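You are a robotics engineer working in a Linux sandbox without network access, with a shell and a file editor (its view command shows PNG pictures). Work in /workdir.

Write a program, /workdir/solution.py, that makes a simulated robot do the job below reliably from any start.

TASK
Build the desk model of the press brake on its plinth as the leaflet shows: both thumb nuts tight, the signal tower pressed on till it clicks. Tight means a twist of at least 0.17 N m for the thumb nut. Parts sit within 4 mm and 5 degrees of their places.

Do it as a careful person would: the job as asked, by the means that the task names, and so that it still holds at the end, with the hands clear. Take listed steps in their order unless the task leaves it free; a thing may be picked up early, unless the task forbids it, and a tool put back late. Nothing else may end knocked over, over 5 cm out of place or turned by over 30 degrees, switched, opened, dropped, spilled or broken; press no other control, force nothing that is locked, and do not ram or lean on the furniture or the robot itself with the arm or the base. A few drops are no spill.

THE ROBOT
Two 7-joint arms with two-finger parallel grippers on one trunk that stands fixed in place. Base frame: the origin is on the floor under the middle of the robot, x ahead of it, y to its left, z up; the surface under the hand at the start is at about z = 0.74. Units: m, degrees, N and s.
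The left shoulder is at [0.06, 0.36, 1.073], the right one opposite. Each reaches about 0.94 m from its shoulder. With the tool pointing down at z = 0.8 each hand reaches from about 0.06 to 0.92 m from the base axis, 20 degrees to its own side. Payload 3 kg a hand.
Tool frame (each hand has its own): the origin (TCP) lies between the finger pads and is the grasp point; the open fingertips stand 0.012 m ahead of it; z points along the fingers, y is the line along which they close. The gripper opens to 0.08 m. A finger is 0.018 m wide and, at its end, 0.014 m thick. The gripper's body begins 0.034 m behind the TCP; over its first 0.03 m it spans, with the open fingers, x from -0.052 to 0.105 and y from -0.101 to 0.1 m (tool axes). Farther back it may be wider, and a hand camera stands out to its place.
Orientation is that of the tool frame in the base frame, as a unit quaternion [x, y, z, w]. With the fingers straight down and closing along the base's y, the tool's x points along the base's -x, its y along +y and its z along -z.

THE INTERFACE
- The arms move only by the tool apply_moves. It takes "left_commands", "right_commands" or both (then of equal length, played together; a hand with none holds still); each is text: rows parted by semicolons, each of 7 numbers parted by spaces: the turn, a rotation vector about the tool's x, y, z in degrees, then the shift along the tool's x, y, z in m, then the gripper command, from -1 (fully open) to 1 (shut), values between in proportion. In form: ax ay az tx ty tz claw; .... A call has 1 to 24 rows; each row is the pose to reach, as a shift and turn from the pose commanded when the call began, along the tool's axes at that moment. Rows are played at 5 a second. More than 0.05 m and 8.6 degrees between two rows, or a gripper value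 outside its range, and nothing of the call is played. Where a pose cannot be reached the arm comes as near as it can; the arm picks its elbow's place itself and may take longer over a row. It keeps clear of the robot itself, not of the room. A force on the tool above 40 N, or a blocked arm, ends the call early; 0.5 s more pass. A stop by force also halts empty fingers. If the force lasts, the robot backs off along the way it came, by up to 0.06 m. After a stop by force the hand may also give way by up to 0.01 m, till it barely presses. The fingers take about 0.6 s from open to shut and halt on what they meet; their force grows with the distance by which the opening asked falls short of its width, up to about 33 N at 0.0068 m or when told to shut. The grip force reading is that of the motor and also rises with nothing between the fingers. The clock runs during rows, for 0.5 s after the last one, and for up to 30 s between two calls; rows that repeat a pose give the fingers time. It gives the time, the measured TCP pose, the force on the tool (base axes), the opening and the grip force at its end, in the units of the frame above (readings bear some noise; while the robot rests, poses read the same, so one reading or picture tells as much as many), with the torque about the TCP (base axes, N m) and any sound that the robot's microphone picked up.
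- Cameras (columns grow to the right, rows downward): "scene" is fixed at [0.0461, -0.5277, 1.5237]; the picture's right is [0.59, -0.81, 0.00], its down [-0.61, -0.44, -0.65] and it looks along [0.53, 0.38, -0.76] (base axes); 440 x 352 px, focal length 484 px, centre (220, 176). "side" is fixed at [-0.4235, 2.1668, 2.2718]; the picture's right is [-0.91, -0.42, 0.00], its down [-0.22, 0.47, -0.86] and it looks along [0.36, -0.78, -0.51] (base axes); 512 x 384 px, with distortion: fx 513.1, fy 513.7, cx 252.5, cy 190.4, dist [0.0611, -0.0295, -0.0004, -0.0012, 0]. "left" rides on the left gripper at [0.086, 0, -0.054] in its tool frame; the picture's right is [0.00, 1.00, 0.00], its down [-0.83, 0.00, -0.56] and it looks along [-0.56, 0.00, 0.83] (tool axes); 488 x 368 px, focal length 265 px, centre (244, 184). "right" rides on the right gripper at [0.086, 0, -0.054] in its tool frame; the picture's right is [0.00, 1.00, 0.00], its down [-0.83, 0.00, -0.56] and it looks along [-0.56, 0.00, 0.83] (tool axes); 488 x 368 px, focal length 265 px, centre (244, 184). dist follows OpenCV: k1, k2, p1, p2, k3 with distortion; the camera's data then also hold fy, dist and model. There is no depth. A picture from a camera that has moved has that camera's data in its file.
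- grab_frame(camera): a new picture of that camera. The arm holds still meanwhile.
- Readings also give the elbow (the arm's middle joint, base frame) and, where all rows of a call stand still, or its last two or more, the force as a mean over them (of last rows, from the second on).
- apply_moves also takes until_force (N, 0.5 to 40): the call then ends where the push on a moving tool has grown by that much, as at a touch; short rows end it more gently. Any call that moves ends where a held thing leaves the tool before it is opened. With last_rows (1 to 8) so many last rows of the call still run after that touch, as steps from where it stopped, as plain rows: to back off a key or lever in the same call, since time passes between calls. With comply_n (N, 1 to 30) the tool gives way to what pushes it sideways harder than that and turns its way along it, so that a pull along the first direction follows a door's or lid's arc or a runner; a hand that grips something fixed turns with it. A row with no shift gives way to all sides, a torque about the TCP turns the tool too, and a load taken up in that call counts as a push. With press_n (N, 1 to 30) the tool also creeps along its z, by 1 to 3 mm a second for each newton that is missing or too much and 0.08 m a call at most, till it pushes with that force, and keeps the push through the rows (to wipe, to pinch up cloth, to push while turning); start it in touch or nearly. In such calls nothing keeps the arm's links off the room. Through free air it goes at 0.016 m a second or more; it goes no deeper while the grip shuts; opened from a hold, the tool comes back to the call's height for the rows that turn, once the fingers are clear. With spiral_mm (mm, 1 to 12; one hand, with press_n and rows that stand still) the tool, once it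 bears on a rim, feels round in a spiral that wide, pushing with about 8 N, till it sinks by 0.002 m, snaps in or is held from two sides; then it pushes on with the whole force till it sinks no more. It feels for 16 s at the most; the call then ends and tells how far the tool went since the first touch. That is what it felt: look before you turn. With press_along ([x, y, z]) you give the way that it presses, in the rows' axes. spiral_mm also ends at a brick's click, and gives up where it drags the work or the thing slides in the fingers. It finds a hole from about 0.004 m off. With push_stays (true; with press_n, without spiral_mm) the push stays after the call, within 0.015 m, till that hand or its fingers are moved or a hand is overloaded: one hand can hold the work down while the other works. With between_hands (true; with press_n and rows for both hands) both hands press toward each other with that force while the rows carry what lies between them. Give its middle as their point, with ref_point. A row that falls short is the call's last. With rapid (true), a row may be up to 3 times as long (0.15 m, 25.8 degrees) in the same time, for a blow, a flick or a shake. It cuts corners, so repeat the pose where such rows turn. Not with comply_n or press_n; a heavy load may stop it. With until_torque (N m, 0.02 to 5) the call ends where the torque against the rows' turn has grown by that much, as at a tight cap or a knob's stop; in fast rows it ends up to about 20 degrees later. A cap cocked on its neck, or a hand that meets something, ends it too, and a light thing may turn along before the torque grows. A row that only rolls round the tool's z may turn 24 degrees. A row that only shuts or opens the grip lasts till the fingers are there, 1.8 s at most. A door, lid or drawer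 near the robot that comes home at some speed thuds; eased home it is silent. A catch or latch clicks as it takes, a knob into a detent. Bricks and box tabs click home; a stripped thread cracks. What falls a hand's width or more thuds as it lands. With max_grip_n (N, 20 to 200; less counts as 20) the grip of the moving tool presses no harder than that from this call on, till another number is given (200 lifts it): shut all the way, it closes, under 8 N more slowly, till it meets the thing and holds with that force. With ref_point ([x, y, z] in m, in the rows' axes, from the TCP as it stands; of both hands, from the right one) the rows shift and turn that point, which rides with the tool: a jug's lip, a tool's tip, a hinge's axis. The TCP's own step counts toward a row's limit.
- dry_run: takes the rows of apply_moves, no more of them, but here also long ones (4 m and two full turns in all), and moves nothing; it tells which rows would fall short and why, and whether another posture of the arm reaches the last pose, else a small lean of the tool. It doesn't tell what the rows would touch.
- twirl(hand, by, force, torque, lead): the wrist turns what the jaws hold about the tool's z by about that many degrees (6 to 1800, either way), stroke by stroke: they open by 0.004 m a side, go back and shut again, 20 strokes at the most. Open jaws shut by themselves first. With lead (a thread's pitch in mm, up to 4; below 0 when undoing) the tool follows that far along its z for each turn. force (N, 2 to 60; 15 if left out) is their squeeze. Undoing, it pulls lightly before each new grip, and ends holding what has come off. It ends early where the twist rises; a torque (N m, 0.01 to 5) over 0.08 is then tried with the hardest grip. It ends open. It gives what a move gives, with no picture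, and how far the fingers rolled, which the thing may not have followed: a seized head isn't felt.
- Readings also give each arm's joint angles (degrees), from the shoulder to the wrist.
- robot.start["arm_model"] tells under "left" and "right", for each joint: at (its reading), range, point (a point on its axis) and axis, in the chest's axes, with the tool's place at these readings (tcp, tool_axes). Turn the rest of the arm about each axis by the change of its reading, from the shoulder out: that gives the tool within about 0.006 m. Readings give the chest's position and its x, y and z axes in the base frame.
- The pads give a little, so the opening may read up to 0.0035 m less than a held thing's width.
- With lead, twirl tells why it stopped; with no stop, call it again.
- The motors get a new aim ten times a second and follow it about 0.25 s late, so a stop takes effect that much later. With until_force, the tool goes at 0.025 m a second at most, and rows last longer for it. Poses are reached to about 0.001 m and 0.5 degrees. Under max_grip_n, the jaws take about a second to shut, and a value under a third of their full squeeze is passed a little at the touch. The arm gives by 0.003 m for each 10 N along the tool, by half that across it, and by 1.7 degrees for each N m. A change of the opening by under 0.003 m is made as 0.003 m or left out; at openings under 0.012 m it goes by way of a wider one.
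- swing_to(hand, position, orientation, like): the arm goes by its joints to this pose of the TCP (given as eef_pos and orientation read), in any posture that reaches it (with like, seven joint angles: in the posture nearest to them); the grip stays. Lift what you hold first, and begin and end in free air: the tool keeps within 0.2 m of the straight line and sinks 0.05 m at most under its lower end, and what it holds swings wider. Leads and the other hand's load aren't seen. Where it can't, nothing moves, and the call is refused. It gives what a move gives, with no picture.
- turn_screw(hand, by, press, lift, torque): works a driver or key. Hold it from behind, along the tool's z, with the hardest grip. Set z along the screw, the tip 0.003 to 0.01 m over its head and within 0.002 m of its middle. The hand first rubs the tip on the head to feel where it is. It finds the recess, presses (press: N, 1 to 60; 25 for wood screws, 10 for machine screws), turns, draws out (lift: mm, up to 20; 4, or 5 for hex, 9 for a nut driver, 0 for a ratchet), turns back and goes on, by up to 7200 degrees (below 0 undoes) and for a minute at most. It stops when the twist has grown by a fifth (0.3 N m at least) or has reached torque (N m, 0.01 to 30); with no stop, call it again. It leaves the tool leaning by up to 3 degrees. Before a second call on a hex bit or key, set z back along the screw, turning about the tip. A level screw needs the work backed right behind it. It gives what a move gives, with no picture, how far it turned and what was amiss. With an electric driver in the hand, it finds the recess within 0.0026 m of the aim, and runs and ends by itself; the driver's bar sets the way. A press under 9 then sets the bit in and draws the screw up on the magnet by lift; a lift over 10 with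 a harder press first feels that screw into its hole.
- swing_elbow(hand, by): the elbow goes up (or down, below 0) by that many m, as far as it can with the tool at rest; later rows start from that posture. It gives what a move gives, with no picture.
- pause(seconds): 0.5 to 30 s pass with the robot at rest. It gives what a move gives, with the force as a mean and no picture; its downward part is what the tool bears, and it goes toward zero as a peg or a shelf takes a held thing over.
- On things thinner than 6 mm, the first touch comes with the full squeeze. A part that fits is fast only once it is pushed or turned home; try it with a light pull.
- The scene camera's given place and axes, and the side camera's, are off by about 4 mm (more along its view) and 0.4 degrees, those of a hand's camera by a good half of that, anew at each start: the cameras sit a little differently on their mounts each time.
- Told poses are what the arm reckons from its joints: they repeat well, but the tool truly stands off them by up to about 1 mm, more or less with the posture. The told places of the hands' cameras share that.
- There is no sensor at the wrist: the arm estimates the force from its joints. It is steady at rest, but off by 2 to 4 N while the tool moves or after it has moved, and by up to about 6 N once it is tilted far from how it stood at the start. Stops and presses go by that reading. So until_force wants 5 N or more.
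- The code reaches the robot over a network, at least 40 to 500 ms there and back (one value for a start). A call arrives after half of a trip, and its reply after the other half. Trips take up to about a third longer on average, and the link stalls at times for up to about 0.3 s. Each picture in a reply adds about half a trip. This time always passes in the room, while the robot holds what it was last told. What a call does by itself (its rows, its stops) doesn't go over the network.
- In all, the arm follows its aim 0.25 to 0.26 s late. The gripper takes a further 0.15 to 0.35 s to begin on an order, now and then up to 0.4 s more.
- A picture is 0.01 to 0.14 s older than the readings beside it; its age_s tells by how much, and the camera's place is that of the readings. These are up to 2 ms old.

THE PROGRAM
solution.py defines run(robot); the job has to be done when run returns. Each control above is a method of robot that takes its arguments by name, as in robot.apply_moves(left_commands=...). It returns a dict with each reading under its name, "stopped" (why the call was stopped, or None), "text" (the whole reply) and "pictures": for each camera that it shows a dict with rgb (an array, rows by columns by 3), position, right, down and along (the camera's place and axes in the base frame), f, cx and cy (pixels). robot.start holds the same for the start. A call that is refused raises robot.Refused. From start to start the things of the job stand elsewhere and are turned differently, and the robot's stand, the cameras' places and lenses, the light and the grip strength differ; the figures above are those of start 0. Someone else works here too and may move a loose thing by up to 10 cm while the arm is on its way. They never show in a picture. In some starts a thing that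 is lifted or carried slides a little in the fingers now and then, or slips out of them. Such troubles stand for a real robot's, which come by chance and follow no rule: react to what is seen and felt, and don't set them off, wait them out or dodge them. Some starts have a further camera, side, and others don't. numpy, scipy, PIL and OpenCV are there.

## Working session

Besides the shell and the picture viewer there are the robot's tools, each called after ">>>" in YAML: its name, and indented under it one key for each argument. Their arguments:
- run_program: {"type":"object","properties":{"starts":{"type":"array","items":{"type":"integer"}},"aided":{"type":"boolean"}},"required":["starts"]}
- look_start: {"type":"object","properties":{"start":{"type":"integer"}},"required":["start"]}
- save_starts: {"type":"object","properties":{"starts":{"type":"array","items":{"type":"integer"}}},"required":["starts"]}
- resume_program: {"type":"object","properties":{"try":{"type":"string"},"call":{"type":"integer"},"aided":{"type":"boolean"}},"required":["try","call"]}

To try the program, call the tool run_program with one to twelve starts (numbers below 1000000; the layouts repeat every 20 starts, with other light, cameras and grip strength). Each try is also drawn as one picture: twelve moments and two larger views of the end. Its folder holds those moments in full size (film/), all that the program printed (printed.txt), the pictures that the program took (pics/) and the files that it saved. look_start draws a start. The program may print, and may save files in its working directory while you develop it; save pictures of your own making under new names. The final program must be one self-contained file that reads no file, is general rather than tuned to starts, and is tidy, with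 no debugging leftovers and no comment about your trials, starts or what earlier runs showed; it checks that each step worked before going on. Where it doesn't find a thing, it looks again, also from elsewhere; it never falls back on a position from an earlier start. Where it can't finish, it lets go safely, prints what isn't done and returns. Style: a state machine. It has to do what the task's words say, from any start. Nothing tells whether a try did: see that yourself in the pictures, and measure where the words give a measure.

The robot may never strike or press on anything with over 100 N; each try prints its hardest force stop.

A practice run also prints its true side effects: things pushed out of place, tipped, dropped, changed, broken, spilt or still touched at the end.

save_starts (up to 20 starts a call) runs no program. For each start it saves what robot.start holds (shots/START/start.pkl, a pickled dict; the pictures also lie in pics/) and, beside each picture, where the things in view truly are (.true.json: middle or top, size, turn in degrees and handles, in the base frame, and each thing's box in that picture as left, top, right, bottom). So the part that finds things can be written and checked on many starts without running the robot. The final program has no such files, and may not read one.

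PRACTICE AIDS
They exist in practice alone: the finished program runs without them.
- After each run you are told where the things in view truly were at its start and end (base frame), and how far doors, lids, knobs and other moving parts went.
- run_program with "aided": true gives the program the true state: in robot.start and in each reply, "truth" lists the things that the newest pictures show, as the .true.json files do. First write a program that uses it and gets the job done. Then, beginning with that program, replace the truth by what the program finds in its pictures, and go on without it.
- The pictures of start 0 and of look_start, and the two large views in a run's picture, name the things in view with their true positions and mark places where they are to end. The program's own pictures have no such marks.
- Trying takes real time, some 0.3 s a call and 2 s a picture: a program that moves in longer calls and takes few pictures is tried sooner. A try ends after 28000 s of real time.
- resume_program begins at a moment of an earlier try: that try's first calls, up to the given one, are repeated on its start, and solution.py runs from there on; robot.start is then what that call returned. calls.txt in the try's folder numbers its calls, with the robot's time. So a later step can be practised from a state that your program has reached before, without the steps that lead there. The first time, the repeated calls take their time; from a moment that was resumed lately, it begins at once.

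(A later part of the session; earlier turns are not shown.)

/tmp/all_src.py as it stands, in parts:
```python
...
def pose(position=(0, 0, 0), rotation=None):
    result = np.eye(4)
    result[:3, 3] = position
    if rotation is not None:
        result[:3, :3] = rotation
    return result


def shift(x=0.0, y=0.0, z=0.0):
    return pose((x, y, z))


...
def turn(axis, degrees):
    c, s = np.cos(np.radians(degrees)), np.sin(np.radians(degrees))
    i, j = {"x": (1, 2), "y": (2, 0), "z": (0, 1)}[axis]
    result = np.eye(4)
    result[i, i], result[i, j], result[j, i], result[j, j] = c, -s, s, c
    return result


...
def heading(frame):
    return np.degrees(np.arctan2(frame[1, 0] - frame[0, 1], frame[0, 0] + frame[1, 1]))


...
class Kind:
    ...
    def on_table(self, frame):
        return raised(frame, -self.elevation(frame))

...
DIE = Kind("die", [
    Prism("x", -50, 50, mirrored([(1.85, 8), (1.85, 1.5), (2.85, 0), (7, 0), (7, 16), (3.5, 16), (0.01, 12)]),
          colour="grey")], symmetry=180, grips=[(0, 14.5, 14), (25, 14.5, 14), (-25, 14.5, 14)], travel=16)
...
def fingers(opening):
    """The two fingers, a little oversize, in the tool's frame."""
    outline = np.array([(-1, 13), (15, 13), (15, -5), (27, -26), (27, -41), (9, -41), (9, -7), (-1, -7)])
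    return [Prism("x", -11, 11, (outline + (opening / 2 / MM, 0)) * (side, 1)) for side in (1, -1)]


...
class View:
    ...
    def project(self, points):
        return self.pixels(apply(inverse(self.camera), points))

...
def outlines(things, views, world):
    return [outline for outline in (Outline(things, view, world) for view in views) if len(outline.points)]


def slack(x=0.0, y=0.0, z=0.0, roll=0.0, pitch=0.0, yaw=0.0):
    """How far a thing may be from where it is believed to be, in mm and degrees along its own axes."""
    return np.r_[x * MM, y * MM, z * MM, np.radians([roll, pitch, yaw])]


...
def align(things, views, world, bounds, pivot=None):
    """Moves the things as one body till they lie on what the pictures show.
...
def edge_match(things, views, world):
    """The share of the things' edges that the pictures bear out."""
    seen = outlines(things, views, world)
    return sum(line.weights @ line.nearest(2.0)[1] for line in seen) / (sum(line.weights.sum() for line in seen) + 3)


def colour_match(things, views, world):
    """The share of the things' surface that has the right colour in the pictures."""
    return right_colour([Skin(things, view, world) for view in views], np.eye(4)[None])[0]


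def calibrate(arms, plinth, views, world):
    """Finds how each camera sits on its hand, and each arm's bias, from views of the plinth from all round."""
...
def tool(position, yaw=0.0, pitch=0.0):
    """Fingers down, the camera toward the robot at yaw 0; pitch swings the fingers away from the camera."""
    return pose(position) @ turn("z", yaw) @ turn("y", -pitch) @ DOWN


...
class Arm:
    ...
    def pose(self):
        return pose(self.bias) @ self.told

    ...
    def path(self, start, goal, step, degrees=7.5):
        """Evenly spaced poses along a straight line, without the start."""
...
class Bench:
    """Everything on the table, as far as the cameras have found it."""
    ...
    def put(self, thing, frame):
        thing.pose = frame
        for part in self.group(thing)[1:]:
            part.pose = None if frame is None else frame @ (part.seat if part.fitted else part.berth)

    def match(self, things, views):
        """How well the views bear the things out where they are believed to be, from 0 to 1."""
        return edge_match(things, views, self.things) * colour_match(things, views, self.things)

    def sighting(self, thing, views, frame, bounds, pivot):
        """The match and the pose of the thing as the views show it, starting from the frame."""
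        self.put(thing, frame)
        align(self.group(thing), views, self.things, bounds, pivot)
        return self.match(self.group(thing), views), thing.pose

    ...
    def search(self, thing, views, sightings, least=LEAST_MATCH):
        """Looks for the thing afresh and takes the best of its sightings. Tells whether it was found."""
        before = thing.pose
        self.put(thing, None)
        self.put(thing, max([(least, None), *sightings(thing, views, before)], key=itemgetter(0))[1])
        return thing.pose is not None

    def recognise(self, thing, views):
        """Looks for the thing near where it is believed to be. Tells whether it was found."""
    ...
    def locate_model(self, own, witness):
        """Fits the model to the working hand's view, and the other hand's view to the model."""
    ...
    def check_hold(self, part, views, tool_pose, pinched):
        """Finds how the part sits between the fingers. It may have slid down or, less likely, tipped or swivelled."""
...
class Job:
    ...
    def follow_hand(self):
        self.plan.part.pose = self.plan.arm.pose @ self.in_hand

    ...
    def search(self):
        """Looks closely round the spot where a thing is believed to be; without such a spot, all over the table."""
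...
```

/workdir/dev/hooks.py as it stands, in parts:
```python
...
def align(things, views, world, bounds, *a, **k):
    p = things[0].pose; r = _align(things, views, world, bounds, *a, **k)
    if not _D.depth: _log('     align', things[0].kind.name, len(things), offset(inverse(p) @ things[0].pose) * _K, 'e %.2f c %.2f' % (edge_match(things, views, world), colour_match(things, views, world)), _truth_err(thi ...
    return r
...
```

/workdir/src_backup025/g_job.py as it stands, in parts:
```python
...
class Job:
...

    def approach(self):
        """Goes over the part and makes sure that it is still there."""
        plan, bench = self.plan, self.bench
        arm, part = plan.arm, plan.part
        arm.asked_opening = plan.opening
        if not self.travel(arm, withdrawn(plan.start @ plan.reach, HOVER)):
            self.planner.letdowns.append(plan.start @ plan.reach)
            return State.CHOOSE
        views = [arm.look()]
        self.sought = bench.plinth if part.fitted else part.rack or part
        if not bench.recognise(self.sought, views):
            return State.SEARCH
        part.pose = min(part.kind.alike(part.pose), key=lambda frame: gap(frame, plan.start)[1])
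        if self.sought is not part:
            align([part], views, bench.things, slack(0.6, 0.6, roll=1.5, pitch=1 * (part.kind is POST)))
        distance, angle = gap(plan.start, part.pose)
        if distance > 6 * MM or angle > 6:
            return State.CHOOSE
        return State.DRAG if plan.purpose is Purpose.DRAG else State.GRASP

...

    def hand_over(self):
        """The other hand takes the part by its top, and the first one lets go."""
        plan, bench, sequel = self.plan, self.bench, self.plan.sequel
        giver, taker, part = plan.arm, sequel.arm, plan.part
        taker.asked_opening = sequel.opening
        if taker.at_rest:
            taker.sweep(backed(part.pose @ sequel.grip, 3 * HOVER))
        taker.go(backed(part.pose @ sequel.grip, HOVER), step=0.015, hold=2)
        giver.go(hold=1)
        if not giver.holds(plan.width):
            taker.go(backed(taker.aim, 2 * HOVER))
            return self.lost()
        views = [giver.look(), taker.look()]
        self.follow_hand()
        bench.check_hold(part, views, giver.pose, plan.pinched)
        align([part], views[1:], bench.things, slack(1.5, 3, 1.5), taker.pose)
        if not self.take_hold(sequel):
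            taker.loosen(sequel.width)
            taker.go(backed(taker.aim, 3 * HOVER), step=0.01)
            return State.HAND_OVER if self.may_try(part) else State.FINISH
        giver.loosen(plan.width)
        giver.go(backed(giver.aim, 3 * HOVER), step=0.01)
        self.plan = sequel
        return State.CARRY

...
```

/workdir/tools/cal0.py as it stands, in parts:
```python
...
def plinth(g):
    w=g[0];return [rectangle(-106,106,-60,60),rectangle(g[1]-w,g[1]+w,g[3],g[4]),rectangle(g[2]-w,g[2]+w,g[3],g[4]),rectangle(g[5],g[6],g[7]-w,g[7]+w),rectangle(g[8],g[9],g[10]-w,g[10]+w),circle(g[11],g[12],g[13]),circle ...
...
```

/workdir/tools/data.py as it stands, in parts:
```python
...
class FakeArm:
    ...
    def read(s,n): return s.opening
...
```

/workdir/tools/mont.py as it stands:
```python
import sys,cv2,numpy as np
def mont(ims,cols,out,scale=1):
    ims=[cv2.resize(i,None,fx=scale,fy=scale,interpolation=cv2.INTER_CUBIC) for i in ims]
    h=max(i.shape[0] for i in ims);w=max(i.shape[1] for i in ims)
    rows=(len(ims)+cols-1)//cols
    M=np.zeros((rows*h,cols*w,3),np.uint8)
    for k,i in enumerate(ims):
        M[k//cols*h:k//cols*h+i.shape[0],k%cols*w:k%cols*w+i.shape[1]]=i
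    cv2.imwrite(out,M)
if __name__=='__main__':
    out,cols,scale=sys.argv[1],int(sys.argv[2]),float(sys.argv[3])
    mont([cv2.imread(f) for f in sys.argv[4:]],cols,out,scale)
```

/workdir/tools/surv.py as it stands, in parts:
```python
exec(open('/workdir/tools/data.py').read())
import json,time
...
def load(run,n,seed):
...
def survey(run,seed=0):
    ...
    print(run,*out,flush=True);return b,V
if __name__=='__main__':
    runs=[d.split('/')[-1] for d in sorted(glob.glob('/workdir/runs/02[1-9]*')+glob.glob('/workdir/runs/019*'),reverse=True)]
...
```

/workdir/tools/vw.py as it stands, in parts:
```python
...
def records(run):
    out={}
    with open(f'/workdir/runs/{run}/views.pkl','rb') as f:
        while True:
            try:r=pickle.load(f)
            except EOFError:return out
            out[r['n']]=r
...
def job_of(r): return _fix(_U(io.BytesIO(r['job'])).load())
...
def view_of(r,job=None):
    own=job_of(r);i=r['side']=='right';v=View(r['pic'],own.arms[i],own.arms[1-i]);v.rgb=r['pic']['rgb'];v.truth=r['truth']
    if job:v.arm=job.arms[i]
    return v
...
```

```bash
cd /workdir; grep -l "SEARCH die" runs/0*/log.txt | tr '\n' ' '; cat tools/vw.py; cat > /tmp/r224.py <<'E'
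import sys;sys.path[:0]=['/workdir/tools']
exec(open('/workdir/tools/surv.py').read().split("if __name__")[0])
b,V=survey('027_start224')
V,arms=load('027_start224',999,0)
calibrate(list(arms.values()),b.plinth,V[:18],b.things)
N=sorted(int(f.split('/')[-1].split('_')[0]) for f in glob.glob('/workdir/runs/027_start224/pics/*.png'));N=[n for n in N if n];W=dict(zip(N,V))
for p in b.parts[:2]: p.fitted=True;p.rack=None
b.put(b.plinth,b.plinth.pose)
keep={n:W[n] for n in N if 143<n<196 or n in(310,316,317,433,439,440) or n>715}
for v in keep.values(): v.hands=v.hands[:1]
import copyreg
pickle.dump(([t.pose for t in b.things],b.table,keep),open('/tmp/b224.pkl','wb'))
E
OMP_NUM_THREADS=1 python /tmp/r224.py
cat > /tmp/d224.py <<'E'
import sys;sys.path[:0]=['/workdir/tools']
exec(open('/workdir/tools/data.py').read())
b=Bench();P_,b.table,W=pickle.load(open('/tmp/b224.pkl','rb'))
for t,p in zip(b.things,P_): t.pose=p
for p in b.parts[:2]: p.fitted=True;p.rack=None
die=b.parts[2];out=[]
for ns in((146,148,150,153),(156,159,161,163),(741,743,745,749),(754,756,758,763)):
    vs=[W[n] for n in ns]
    if ns[0]==741: die.pose=shift(.742,-.033,.74);b.search(b.plinth,vs,b.standing)
    b.search(die,vs,b.astray);p=die.pose;m=p@pose(DIE.middle)
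    for a in(0,90,180,270):
        s,q=b.sighting(die,vs,m@turn('x',a)@pose(-DIE.middle),slack(1,1,1,1.5,1.5,1.5),m)
        print(ns[0],q[2,:3],die.middle*1e3,'e %.2f c %.2f'%(edge_match([die],vs,b.things),colour_match([die],vs,b.things)),[round(edge_match([die],[v],b.things),2) for v in vs])
    die.pose=p
    for v in vs:
        c=v.project(die.middle);out.append(cv2.resize(cv2.getRectSubPix(v.rgb[...,::-1].copy(),(180,180),tuple(c)),None,fx=2.3,fy=2.3,interpolation=cv2.INTER_CUBIC))
for i,o in enumerate(out): cv2.imwrite(f'/tmp/o{i:02d}.png',o)
E
OMP_NUM_THREADS=1 python /tmp/d224.py; python tools/mont.py /tmp/m.png 4 1 /tmp/o{00..15}.png
```

```text
runs/017_start125/log.txt runs/018_start125/log.txt runs/018_start139/log.txt runs/022_start185/log.txt runs/023_start210/log.txt """helpers to load the views of a dev run"""
import sys,io;sys.path[:0]=['/workdir/tools']
from data import *
import data as _d
class _U(pickle.Unpickler):
    def persistent_load(s,p): return None if p[0]=='robot' else vars(_d)[p[1]] if p[0]=='g' else vars(_d)[p[0]][p[1]]
def records(run):
    out={}
    with open(f'/workdir/runs/{run}/views.pkl','rb') as f:
        while True:
            try:r=pickle.load(f)
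            except EOFError:return out
            out[r['n']]=r
def _fix(j):
    for a in j.arms: vars(a).setdefault('woods',[])
    return j
def job_of(r): return _fix(_U(io.BytesIO(r['job'])).load())
def ck(run,n=None):
    fs=sorted(glob.glob(f'/workdir/runs/{run}/ck_*.pkl'),key=lambda f:int(f.split('_')[-1][:-4]))
    return _fix(_U(open(fs[0] if n is None else f'/workdir/runs/{run}/ck_{n}.pkl','rb')).load())
def view_of(r,job=None):
    own=job_of(r);i=r['side']=='right';v=View(r['pic'],own.arms[i],own.arms[1-i]);v.rgb=r['pic']['rgb'];v.truth=r['truth']
    if job:v.arm=job.arms[i]
    return v
def bright(v,scale=2):
    im=(255*np.clip(v.rgb/np.percentile(v.rgb,99.5),0,1)**.7).astype(np.uint8)
    return np.ascontiguousarray(cv2.resize(im,None,fx=scale,fy=scale,interpolation=cv2.INTER_CUBIC)[...,::-1])
if __name__=='__main__':
    R=records(sys.argv[1]);ims=[]
    for a in sys.argv[2:]:
        n=int(a.rstrip('o'));v=view_of(R[n]);sc=2 if len(sys.argv)<5 else 1
        if a.endswith('o'):
            B=job_of(R.get(n+1,R[n])).bench;ims.append(draw(v,[t for t in B.things if t.pose is not None],scale=sc,crop=False))
        else: ims.append(bright(v,sc))
    k=2 if len(ims)<5 else 3
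    while len(ims)%k and len(ims)>1: ims.append(ims[0]*0)
    cv2.imwrite('/workdir/view/v.png',np.vstack([np.hstack(ims[i:i+k]) for i in range(0,len(ims),k)]))
027_start224 plint 2:51/30 plate 3:52/39 frame 1:45/25 leafl 2:61/44 cal die 1:60/45 housi 3:51/33 housi 1:41/30 cover 2:83/52 nut 2:76/7 nut 1:75/7 tower 1:52/3
146 [-0.   -0.01  1.  ] [512.41 357.   748.68] e 0.80 c 0.72 [np.float64(0.82), np.float64(0.73), np.float64(0.79), np.float64(0.84)]
146 [0.   1.   0.03] [511.7  356.31 749.79] e 0.56 c 0.69 [np.float64(0.47), np.float64(0.43), np.float64(0.44), np.float64(0.81)]
146 [ 0.    0.01 -1.  ] [512.39 356.98 748.44] e 0.70 c 0.74 [np.float64(0.74), np.float64(0.73), np.float64(0.73), np.float64(0.62)]
146 [-0.02 -1.   -0.03] [512.34 357.   749.13] e 0.51 c 0.77 [np.float64(0.5), np.float64(0.46), np.float64(0.46), np.float64(0.57)]
156 [-0.    0.01  1.  ] [512.25 356.97 748.08] e 0.73 c 0.80 [np.float64(0.68), np.float64(0.62), np.float64(0.82), np.float64(0.78)]
156 [ 0.    1.   -0.02] [511.76 356.45 748.37] e 0.56 c 0.74 [np.float64(0.49), np.float64(0.37), np.float64(0.78), np.float64(0.56)]
156 [-0. -0. -1.] [512.23 356.98 747.74] e 0.68 c 0.79 [np.float64(0.71), np.float64(0.59), np.float64(0.63), np.float64(0.75)]
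156 [-0. -1.  0.] [512.29 356.93 747.57] e 0.48 c 0.79 [np.float64(0.47), np.float64(0.34), np.float64(0.52), np.float64(0.56)]
741 [-0.26 -0.53 -0.8 ] [ 849.14 -236.3   801.04] e 0.54 c 0.95 [np.float64(0.49), np.float64(0.56), np.float64(0.55), np.float64(0.47)]
741 [-0.27 -0.82  0.51] [ 848.82 -236.12  800.41] e 0.56 c 0.93 [np.float64(0.44), np.float64(0.44), np.float64(0.75), np.float64(0.48)]
741 [-0.27  0.51  0.82] [ 849.56 -236.66  801.08] e 0.55 c 0.96 [np.float64(0.53), np.float64(0.54), np.float64(0.58), np.float64(0.45)]
741 [-0.27  0.82 -0.51] [ 848.92 -236.52  800.22] e 0.56 c 0.93 [np.float64(0.42), np.float64(0.45), np.float64(0.76), np.float64(0.45)]
754 [-0.03  0.45  0.89] [ 856.67 -233.96  789.88] e 0.56 c 0.99 [np.float64(0.53), np.float64(0.58), np.float64(0.44), np.float64(0.67)]
754 [-0.03  0.9  -0.44] [ 857.06 -233.92  789.75] e 0.47 c 0.99 [np.float64(0.38), np.float64(0.43), np.float64(0.42), np.float64(0.62)]
754 [-0.05 -0.44 -0.9 ] [ 856.35 -233.21  789.09] e 0.56 c 0.97 [np.float64(0.55), np.float64(0.54), np.float64(0.47), np.float64(0.64)]
754 [-0.03 -0.9   0.44] [ 857.13 -234.19  790.  ] e 0.47 c 0.99 [np.float64(0.39), np.float64(0.44), np.float64(0.45), np.float64(0.6)]
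```

View /tmp/m.png

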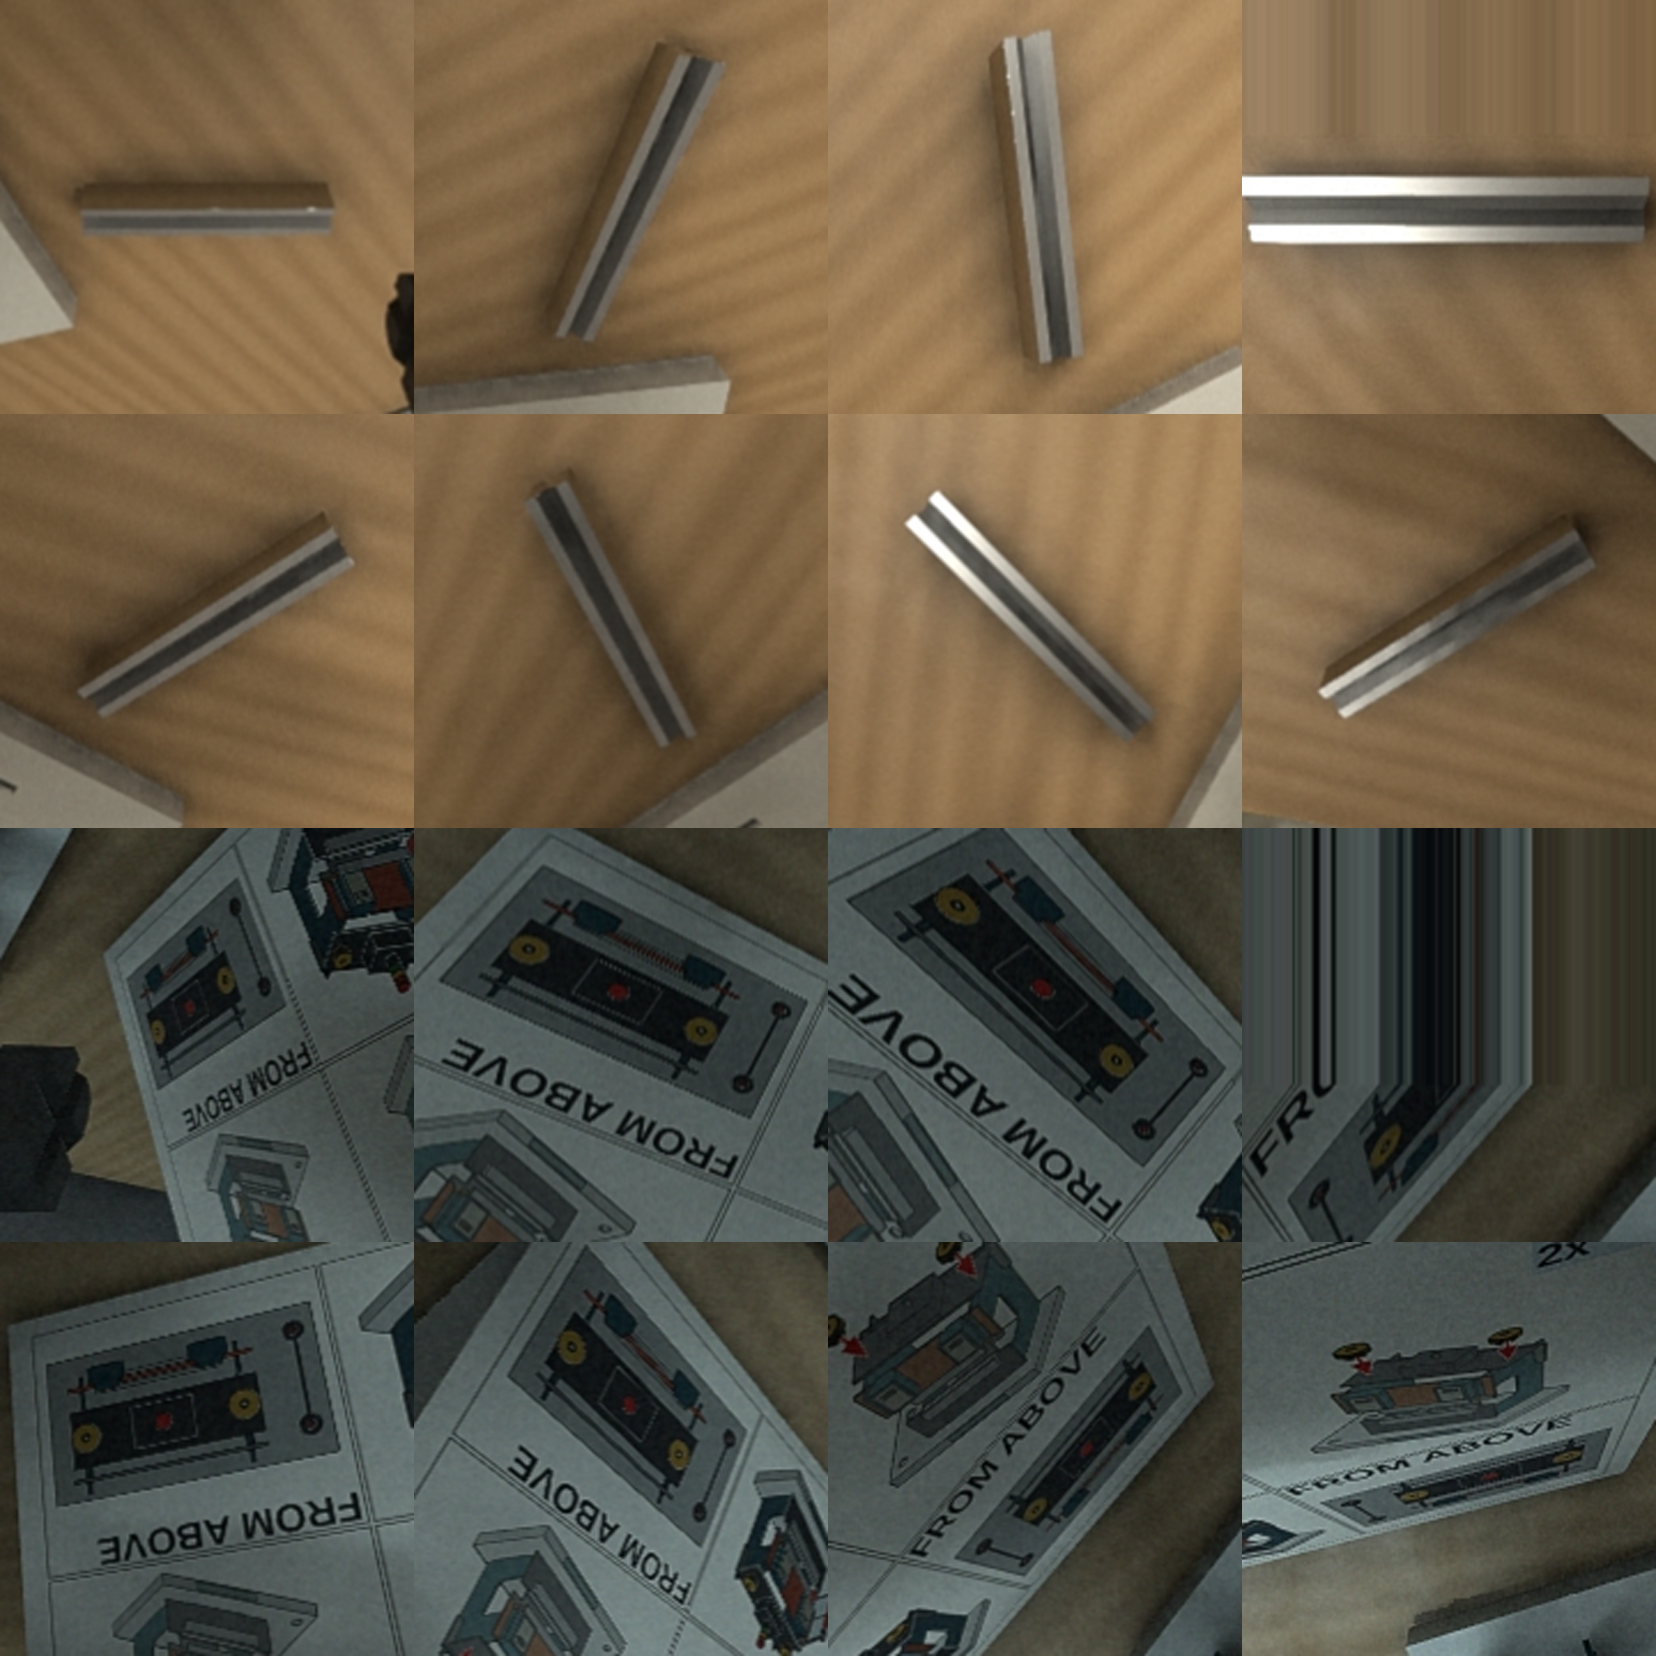

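```bash
cd /workdir; cat dev/drop2.py tools/hunt.py build.py tools/ed.py; P=runs/027_start224/pics; python tools/mont.py /tmp/m224.png 4 0.9 $P/{726,730,734,738}_right.png; wc -l /tmp/base/rg.txt; grep -E "NONE|DRAG" /tmp/base/rg.txt
```

```text
# ---- practice: let parts go early on their way
_rng = np.random.default_rng(); _S = _types.SimpleNamespace(todo=None, dropped=set(), searches=0)
_PL = {0: [0.579, -0.025], 1: [0.573, -0.079], 2: [0.63, -0.026], 3: [0.804, -0.03], 4: [0.669, -0.057], 5: [0.664, 0.049], 6: [0.662, -0.014], 7: [0.661, 0.113], 8: [0.708, 0.023], 9: [0.682, 0.009], 10: [0.682, 0.004], 11: [0.597, 0.01], 12: [0.707, -0.079], 13: [0.579, -0.05], 14: [0.747, 0.01], 15: [0.617, -0.003], 16: [0.684, -0.029], 17: [0.678, 0.089], 18: [0.597, -0.04], 19: [0.658, -0.05]}
_GROUP = {0: 0, 1: 0, 2: 0, 4: 1, 6: 1, 9: 1, 10: 2, 11: 2, 13: 2, 16: 3, 17: 3, 18: 3}
_SCRIPTS = ['GAUGE! ~BED! FRAME! FRAME! POST!', 'FRAME! FRAME! POST! POST! PANEL! COVER!', 'GAUGE BED FRAME FRAME RAM! TIE_BAR! POST!', 'FRAME FRAME POST! POST PANEL! ~GAUGE!']
_LIMIT = 690
_choose0, _carry0, _search0 = Job.choose, Job.carry, Job.search
def _choose(s):
    _D.job = s; b = s.bench; open('ck_%d.pkl' % _D.n, 'wb').write(_dumps(s)); _log('CHOOSE @%d t=%.0f' % (_D.n, _D.clock))
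    if _S.todo is None:
        lay = min(_PL, key=lambda k: np.linalg.norm(b.plinth.middle[:2] - _PL[k])); _S.todo = _SCRIPTS[_GROUP.get(lay, 0)].split(); _S.part = None; _S.gone = set()
    while _S.todo and _D.clock < _LIMIT:
        kind = _G[_S.todo[0].strip('~!')]
        parts = [_S.part] if _S.part else [p for p in b.parts if p.kind is kind and not p.fitted and p not in _S.gone]
        if parts and not parts[0].fitted and all(p.pose is not None for p in parts) and _S.searches < 6 and all(x.fitted or x is b.plinth for x in parts[0].bearers):
            s.planner.handy = set(b.parts) - {_S.part}
            t = _time.process_time(); pull = _S.todo[0][0] == '~' and parts[0].fallen and lean(parts[0].pose) > 30; _S.todo[0] = _S.todo[0][int(pull):]; s.plan = pull and s.planner.drag(parts[0]) or s.planner.next_plan(parts); _log('     planned in %.1fs' % (_time.process_time() - t))
            if s.plan and s.may_try(s.plan.part, _TRIES): _S.part = s.plan.part; return State.APPROACH
        if not (parts and parts[0].fitted): _log('GIVEUP %s @%d' % (kind.name, _D.n)); _S.gone.add(_S.part)
        _S.todo.pop(0); _S.part = None; _S.searches = 0
    return State.FINISH
_TRIES = 4
Planner.overreach = lambda s, p: 0
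def _search(s):
    _S.searches += 1
    return _search0(s) if _S.searches < 6 and (s.sought.pose is not None or _S.searches < 3) else State.CHOOSE
def _carry(s):
    p = s.plan; part = p.part; arm = p.arm
    if part in _S.dropped or not _S.todo[0].endswith('!'): return _carry0(s)
    _S.dropped.add(part); s.follow_hand(); _log('DROP', part.kind.name, '@%d' % _D.n)
    poses = [arm.aim]
    for g in s.planner.route(arm, raised(p.goal @ pose(part.kind.bypass), SLIDE) @ inverse(s.in_hand), part)[0]: poses += arm.path(poses[-1], g, .03)
    k = min(int(_rng.integers(2, 10)), len(poses) - 4)
    arm.play(poses[1:k + 1]); arm.asked_opening = p.width + .02; arm.play(poses[k + 1:k + 4])
    return s.lost()
Job.choose, Job.carry, Job.search = _choose, _carry, _search
"""the search on rendered falls: hunt.py SLICE"""
import sys;sys.path[:0]=['/workdir/tools']
from cases import *
def err(k,A,B): return min(np.linalg.norm(apply(a-B,k.corners),axis=1).max() for a in k.alike(A))*1e3
def setup(c):
    r=Sim(LAY[c['lay']]);r.B,true=load(c);j=Job(r);B,part=load(c);j.bench=j.planner.bench=B;part.pose=c['believed']
    for a in j.arms:a.sweep(a.rest)
    return r,j,B,part,true
OV='ov' in sys.argv
def shots(n,c):
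    r,j,B,part,true=setup(c);f=f'/tmp/shot{n}{OV}.pkl';spot=part.middle;arm=min(j.arms,key=lambda arm:arm.strain(tool(spot))-arm.sign*spot[1])
    if not os.path.exists(f):
        out=[]
        for a in j.arms: a.look=lambda a=a: out.append((a.side=='right',dict(r.r),r.picture(a.side)))
        j.overview(0) if OV else j.look_round(arm,part);pickle.dump(out,open(f,'wb'))
    V=[]
    for i,rep,pic in pickle.load(open(f,'rb')): arm=j.arms[i];arm.reply=arm.other.reply=rep;V.append(View(pic,arm,arm.other));V[-1].rgb=pic['rgb']
    return B,part,true,V
if __name__=='__main__':
    C=cases()
    for n in eval(sys.argv[1]):
        B,part,true,V=shots(n,C[n]);t=time.time();k=part.kind
        if OV: part.pose=None
        B.search(part,V,B.astray,0);sc=B.match([part],V)
        e=err(k,part.pose,true.pose);print('BAD' if e>4 else 'ok',n,k.name,'lean %.0f err %.1f d %.0f match %.2f'%(lean(true.pose),e,1e3*np.linalg.norm(part.middle-true.middle),sc),'%.1fs'%(time.time()-t),flush=True)
"""build.py [final] | [dev] [extra.py ...] [ck=runs/X/ck_N.pkl:STATE]"""
import sys,glob,base64,zlib,re
src='\n\n'.join(open(f).read() for f in sorted(glob.glob('/workdir/src/*.py')))
if 'final' not in sys.argv:
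    src+=open('/workdir/dev/hooks.py').read()
    for a in sys.argv[1:]:
        if a.startswith('ck='):
            f,st=a[3:].split(':');src+='_CK = (%s, %r, %r)\n'%(re.search(r'ck_(\d+)',f)[1],base64.b64encode(zlib.compress(open(f,'rb').read())),st)
        elif a.endswith('.py'): src+=open(a).read()
        else: src+=a+'\n'
open('/workdir/solution.py','w').write(src);compile(src,'solution.py','exec');print(len(src.split('\n')),'lines')
def sub(p,a,b,n=1):
    p='/workdir/'+p;s=open(p).read();assert s.count(a)>=1,(p,a);open(p,'w').write(s.replace(a,b) if n==0 else s.replace(a,b,n))
def between(p,a,b,new):
    p='/workdir/'+p;s=open(p).read();i=s.index(a);j=s.index(b,i) if b else len(s);open(p,'w').write(s[:i]+new+s[j:])
76 /tmp/base/rg.txt
19 L2 nut [ 876 -268  747] [ 0.01 -0.   -1.  ] NONE  [0, 0] 10s
40 L4 ram [767 216 752] [ 0.    0.95 -0.32] DRAG:l(26) t0 p109 [ -7.81 -44.32] w0 1s
74 L8 ram [792 256 774] [-0.04 -0.91  0.42] DRAG:l(16) t0 p65 [-45.   0.] w0 1s
```

View /tmp/m224.png

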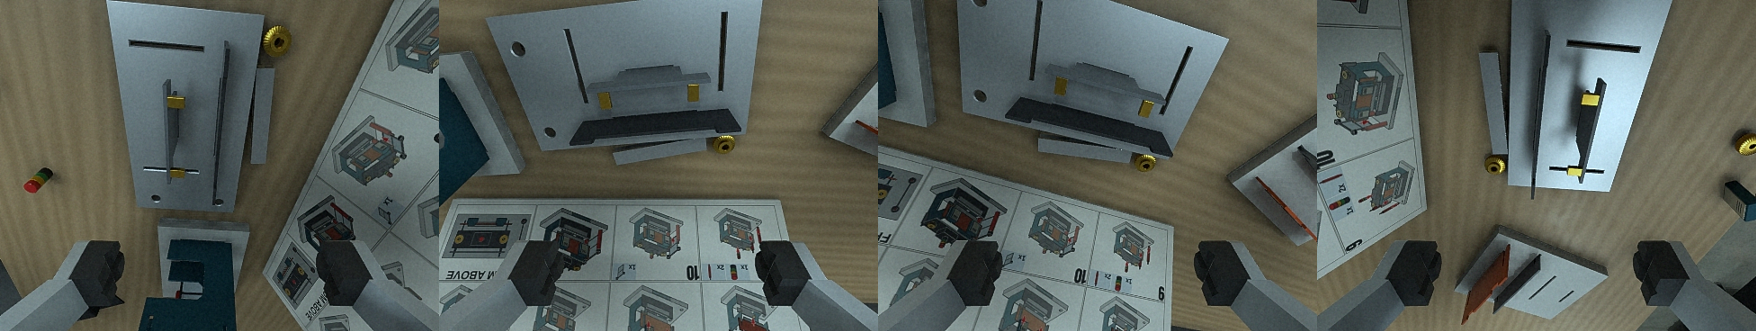

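```bash
cd /workdir; cat tools/holds.py | head -30; ls -d runs/0*/views.pkl | wc -l; cat > tools/dieflip.py <<'E'
import sys;sys.path[:0]=['/workdir/tools']
from vw import *
cv2.setNumThreads(1)
def both(B,die,vs,p):
    m=p@pose(DIE.middle);o=[]
    for a in(0,180):
        B.sighting(die,vs,m@turn('x',a)@pose(-DIE.middle),slack(1,.5,1,.5,1,.5),m);o.append([edge_match([die],[v],B.things) for v in vs]+[edge_match([die],vs,B.things)])
    return np.array(o[0])/o[1]
if __name__=='__main__':
  for d in sorted(glob.glob('runs/02[1-3]*/views.pkl')+glob.glob('runs/01[789]*/views.pkl'),reverse=True)[:40]:
    run=d.split('/')[1];R=records(run);o=[]
    for n,r in R.items():
        if r['state'] in('aim','hand_over','approach') and n+2 in R and n<70:
            j=job_of(r)
            if j.plan.part.kind is DIE and r['side']==j.plan.arm.side:
                k=1 if r['state']=='approach' else 2;vs=[view_of(R[n+i]) for i in range(k)];B=j.bench;die=j.plan.part
                if k==2:
                    j.follow_hand()
                    if r['state']=='aim':B.locate_model(*vs)
                    B.check_hold(die,vs,j.plan.arm.pose,j.plan.pinched)
                elif not B.recognise(die,vs): continue
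                o.append('%s %s'%(r['state'][:3],both(B,die,vs,die.pose)[:2*k-1]))
    print(run,*o,flush=True)
E
OMP_NUM_THREADS=1 timeout 500 python tools/dieflip.py
```

```text
"""hypotheses for the hold in all AIM cases.  holds.py K N"""
import os,sys;sys.path[:0]=['/workdir/tools']
os.environ['OMP_NUM_THREADS']=os.environ['OPENBLAS_NUM_THREADS']='1'
from vw import *
cv2.setNumThreads(1)
A=pickle.load(open('/tmp/aims.pkl','rb'));out=[]
for i,c in list(enumerate(A))[int(sys.argv[1])::int(sys.argv[2])]:
    if c['run'][:3] not in('017','019','021','022'):continue
    j=job_of(c['b']);p=j.plan;j.follow_hand();t=p.part;B=j.bench
    views=[view_of(c[k],j) for k in 'ab']
    if p.purpose is Purpose.FIT: B.locate_model(*views)
    u=[u for u in c['b']['truth'] if u['name'].endswith(t.kind.name)]
    u=min(u,key=lambda u:np.linalg.norm(u['centre']-t.middle)) if u and t.kind is not TOWER else None
    T=p.arm.pose;V=tool(T[:3,3],p.arm.twist(T));g=t.pose;turns=t.kind.turns
    tip,sw=(8,12) if getattr(p,'pinched',0) and turns else (0.5,20 if t.kind is PANEL else 0.5*turns)
    H={'0':(g,B.match([t],views))}
    for name,steps in dict(steady=[(slack(0.8,0.8,0.6,min(tip,2),0.6,min(sw,2)),T)],slid=[(slack(0.8,0.8,25,min(tip,2),0.6,min(sw,2)),V)],wide=[(slack(14,0.8,28,tip,25,sw),T),(slack(3,0.5,3,0.3,4,0.3*turns),T)]).items():
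        t.pose=g
        for b,pv in steps: align([t],views,B.things,b,pv)
        H[name]=(t.pose,B.match([t],views))
    out.append(dict(i=i,run=c['run'],n=c['a']['n'],kind=t.kind.name,first=c['first'],u=u,H=H,V=V,mid=t.kind.middle,cam=views[1].told_camera,plinth=B.plinth.pose))
pickle.dump(out,open(f'/tmp/holds{sys.argv[1]}.pkl','wb'))
104
023_start219 app [1.41] aim [1.83 1.02 1.62]
023_start218 app [1.36] aim [1.61 1.02 1.55]
023_start213 app [1.43] aim [1.79 1.06 1.61]
023_start212 app [1.67] aim [1.67 1.05 1.53]
023_start211 app [1.63] aim [1.94 1.03 1.72] app [1.39] aim [1.72 1.05 1.58]
023_start210 app [1.35] aim [1.66 1.09 1.54]
023_start209 app [1.51] aim [1.76 1.08 1.58]
023_start207 app [1.7] aim [1.86 1.06 1.67]
023_start206 app [1.5] aim [1.83 1.09 1.56]
023_start204 app [1.49] aim [1.55 1.08 1.43]
023_start203 app [1.39] aim [1.6  1.   1.46]
023_start202 app [1.45] aim [1.78 1.01 1.57]
022_start197 app [1.4] aim [1.74 0.95 1.45]
022_start196 app [1.33] aim [1.6  1.01 1.46]
022_start195 app [1.51] aim [1.78 1.02 1.57]
022_start194 app [1.46] aim [1.78 1.02 1.61] app [1.43] aim [1.75 1.09 1.49]
022_start192 app [1.64] aim [1.68 1.03 1.52]
022_start189 app [1.52] aim [1.61 1.07 1.46]
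022_start188 app [1.51] aim [1.7  1.02 1.46]
022_start187 app [1.36] aim [1.69 1.03 1.54]
022_start185 app [1.65] app [0.93] app [1.03] han [1.08 1.6  1.3 ] han [1.76 1.47 1.62] aim [1.54 0.99 1.4 ]
022_start183 app [1.25] aim [1.58 0.98 1.44]
022_start181 app [1.7] aim [1.51 1.03 1.4 ]
022_start180 app [1.41] aim [1.72 1.04 1.54]
021_start178
021_start177
021_start176
021_start173
021_start171
021_start170
021_start169
021_start166
021_start164
021_start162
021_start161
021_start160
019_start157
019_start156 app [1.45] aim [1.71 1.02 1.55]
019_start155
019_start154
```

```bash
cd /workdir; cat > /tmp/d224b.py <<'E'
import sys;sys.path[:0]=['/workdir/tools']
from dieflip import *
b=Bench();P_,b.table,W=pickle.load(open('/tmp/b224.pkl','rb'))
for t,p in zip(b.things,P_): t.pose=p
for p in b.parts[:2]: p.fitted=True;p.rack=None
die=b.parts[2]
for n in(168,172,310,433,194,316,439):
    v=W[n];T=v.hands[0][0];v.hands=[(T,fingers(.03 if n in(168,172,310,433) else .014))]
    p=T@inverse(tool((0,0,.0145)))
    if n in(168,172,310,433): p=DIE.on_table(pose(T[:3,3])@turn('z',heading(p)));die.pose=p;align([die],[v],b.things,slack(30,8,yaw=8))
    else: die.pose=p;b.check_hold(die,[v],T,False)
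    print(n,b.match([die],[v]),both(b,die,[v],die.pose)[0])
E
OMP_NUM_THREADS=1 python /tmp/d224b.py; sleep 240; wc -l /tmp/base/rg.txt; grep -E "NONE|DRAG" /tmp/base/rg.txt
```

```text
168 0.6537368232490867 1.3447980477327643
172 0.6509802906057807 1.3791354443925516
310 0.5165944815003461 0.6181191332273486
433 0.5546253225840316 1.034783638007987
194 0.4909694562798136 0.9614682988980946
316 0.5199784285692935 0.8866417617023638
439 0.5130071625752781 0.8789482366921059
256 /tmp/base/rg.txt
19 L2 nut [ 876 -268  747] [ 0.01 -0.   -1.  ] NONE  [0, 0] 10s
40 L4 ram [767 216 752] [ 0.    0.95 -0.32] DRAG:l(26) t0 p109 [ -7.81 -44.32] w0 1s
74 L8 ram [792 256 774] [-0.04 -0.91  0.42] DRAG:l(16) t0 p65 [-45.   0.] w0 1s
99 L10 tower [766  38 747] [ 1.  0. -0.] NONE  [0, 0] 9s
112 L12 nut [ 565 -138  747] [ 0.  0. -1.] NONE  [0, 0] 16s
121 L14 tower [811   9 747] [ 1. -0.  0.] DRAG:l(25) t20 p101 [ 7.81 44.32] w0 20s
160 L18 housing [507  90 751] [0. 1. 0.] DRAG:l(24) t0 p90 [-42.29  15.39] w0 23s
192 L3 ram [816 221 772] [0.   0.91 0.42] DRAG:l(18) t0 p65 [-34.47  28.93] w0 1s
245 L9 ram [821 303 754] [ 0.07 -0.97 -0.23] DRAG:l(30) t0 p103 [-7.81 44.32] w0 1s
```

```bash
cd /workdir; python - <<'E'
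import re
s=open('tools/dieflip.py').read()
i=s.index('def both');j=s.index("if __name__")
s=s[:i]+'''def both(B,die,vs,p):
    m=p@pose(DIE.middle);o=[]
    for a in(0,180):
        B.sighting(die,vs,m@turn('x',a)@pose(-DIE.middle),slack(2,1,3,1,2,1),m);L=outlines([die],vs,B.things);due=sum(l.weights.sum() for l in L);e=edge_match([die],vs,B.things);o.append([e,e*due**.5,e*due])
    return np.array(o[0])/o[1]
'''+s[j:].replace("[:2*k-1]","").replace("[:40]","[:24:2]+['runs/022_start183/','runs/018_start125/','runs/018_start139/']")
open('tools/dieflip.py','w').write(s)
E
sed -i 's/die.pose)\[0\])/die.pose))/' /tmp/d224b.py; export OMP_NUM_THREADS=1; python /tmp/d224b.py; python tools/dieflip.py; wc -l /tmp/base/rg.txt; grep -E "NONE|DRAG" /tmp/base/rg.txt | tail -n +10
```

```text
168 0.6537368232490867 [1.32 1.32 1.32]
172 0.6509802906057807 [1.36 1.36 1.36]
310 0.5165944815003461 [0.62 0.62 0.62]
433 0.5546253225840316 [0.89 0.9  0.9 ]
194 0.4909694562798136 [0.94 0.93 0.93]
316 0.5199784285692935 [0.88 0.87 0.85]
439 0.5130071625752781 [0.84 0.84 0.84]
023_start219 app [1.39 1.39 1.39] aim [1.77 1.75 1.72]
023_start213 app [1.42 1.42 1.42] aim [1.81 1.8  1.79]
023_start211 app [1.61 1.61 1.61] aim [1.98 1.96 1.94] app [1.37 1.37 1.37] aim [1.61 1.61 1.61]
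023_start209 app [1.49 1.49 1.48] aim [1.84 1.83 1.83]
023_start206 app [1.48 1.48 1.48] aim [1.62 1.61 1.6 ]
023_start203 app [1.37 1.37 1.37] aim [1.49 1.51 1.52]
022_start197 app [1.39 1.39 1.38] aim [1.45 1.47 1.48]
022_start195 app [1.64 1.64 1.64] aim [1.57 1.57 1.57]
022_start192 app [1.62 1.61 1.61] aim [1.54 1.53 1.53]
022_start188 app [1.48 1.48 1.48] aim [1.47 1.49 1.51]
022_start185 app [1.63 1.63 1.63] app [0.92 0.92 0.93] app [1.03 1.03 1.03] han [1.3  1.32 1.35] han [1.61 1.61 1.62] aim [1.4 1.4 1.4]
022_start181 app [1.68 1.68 1.68] aim [1.4 1.4 1.4]
022_start183 app [1.22 1.22 1.22] aim [1.45 1.45 1.45]
018_start125 app [1.28 1.27 1.27] app [0.99 0.98 0.98] han [0.66 0.66 0.65] aim [0.45 0.44 0.43]
018_start139 app [1.3  1.3  1.29]
266 /tmp/base/rg.txt
```

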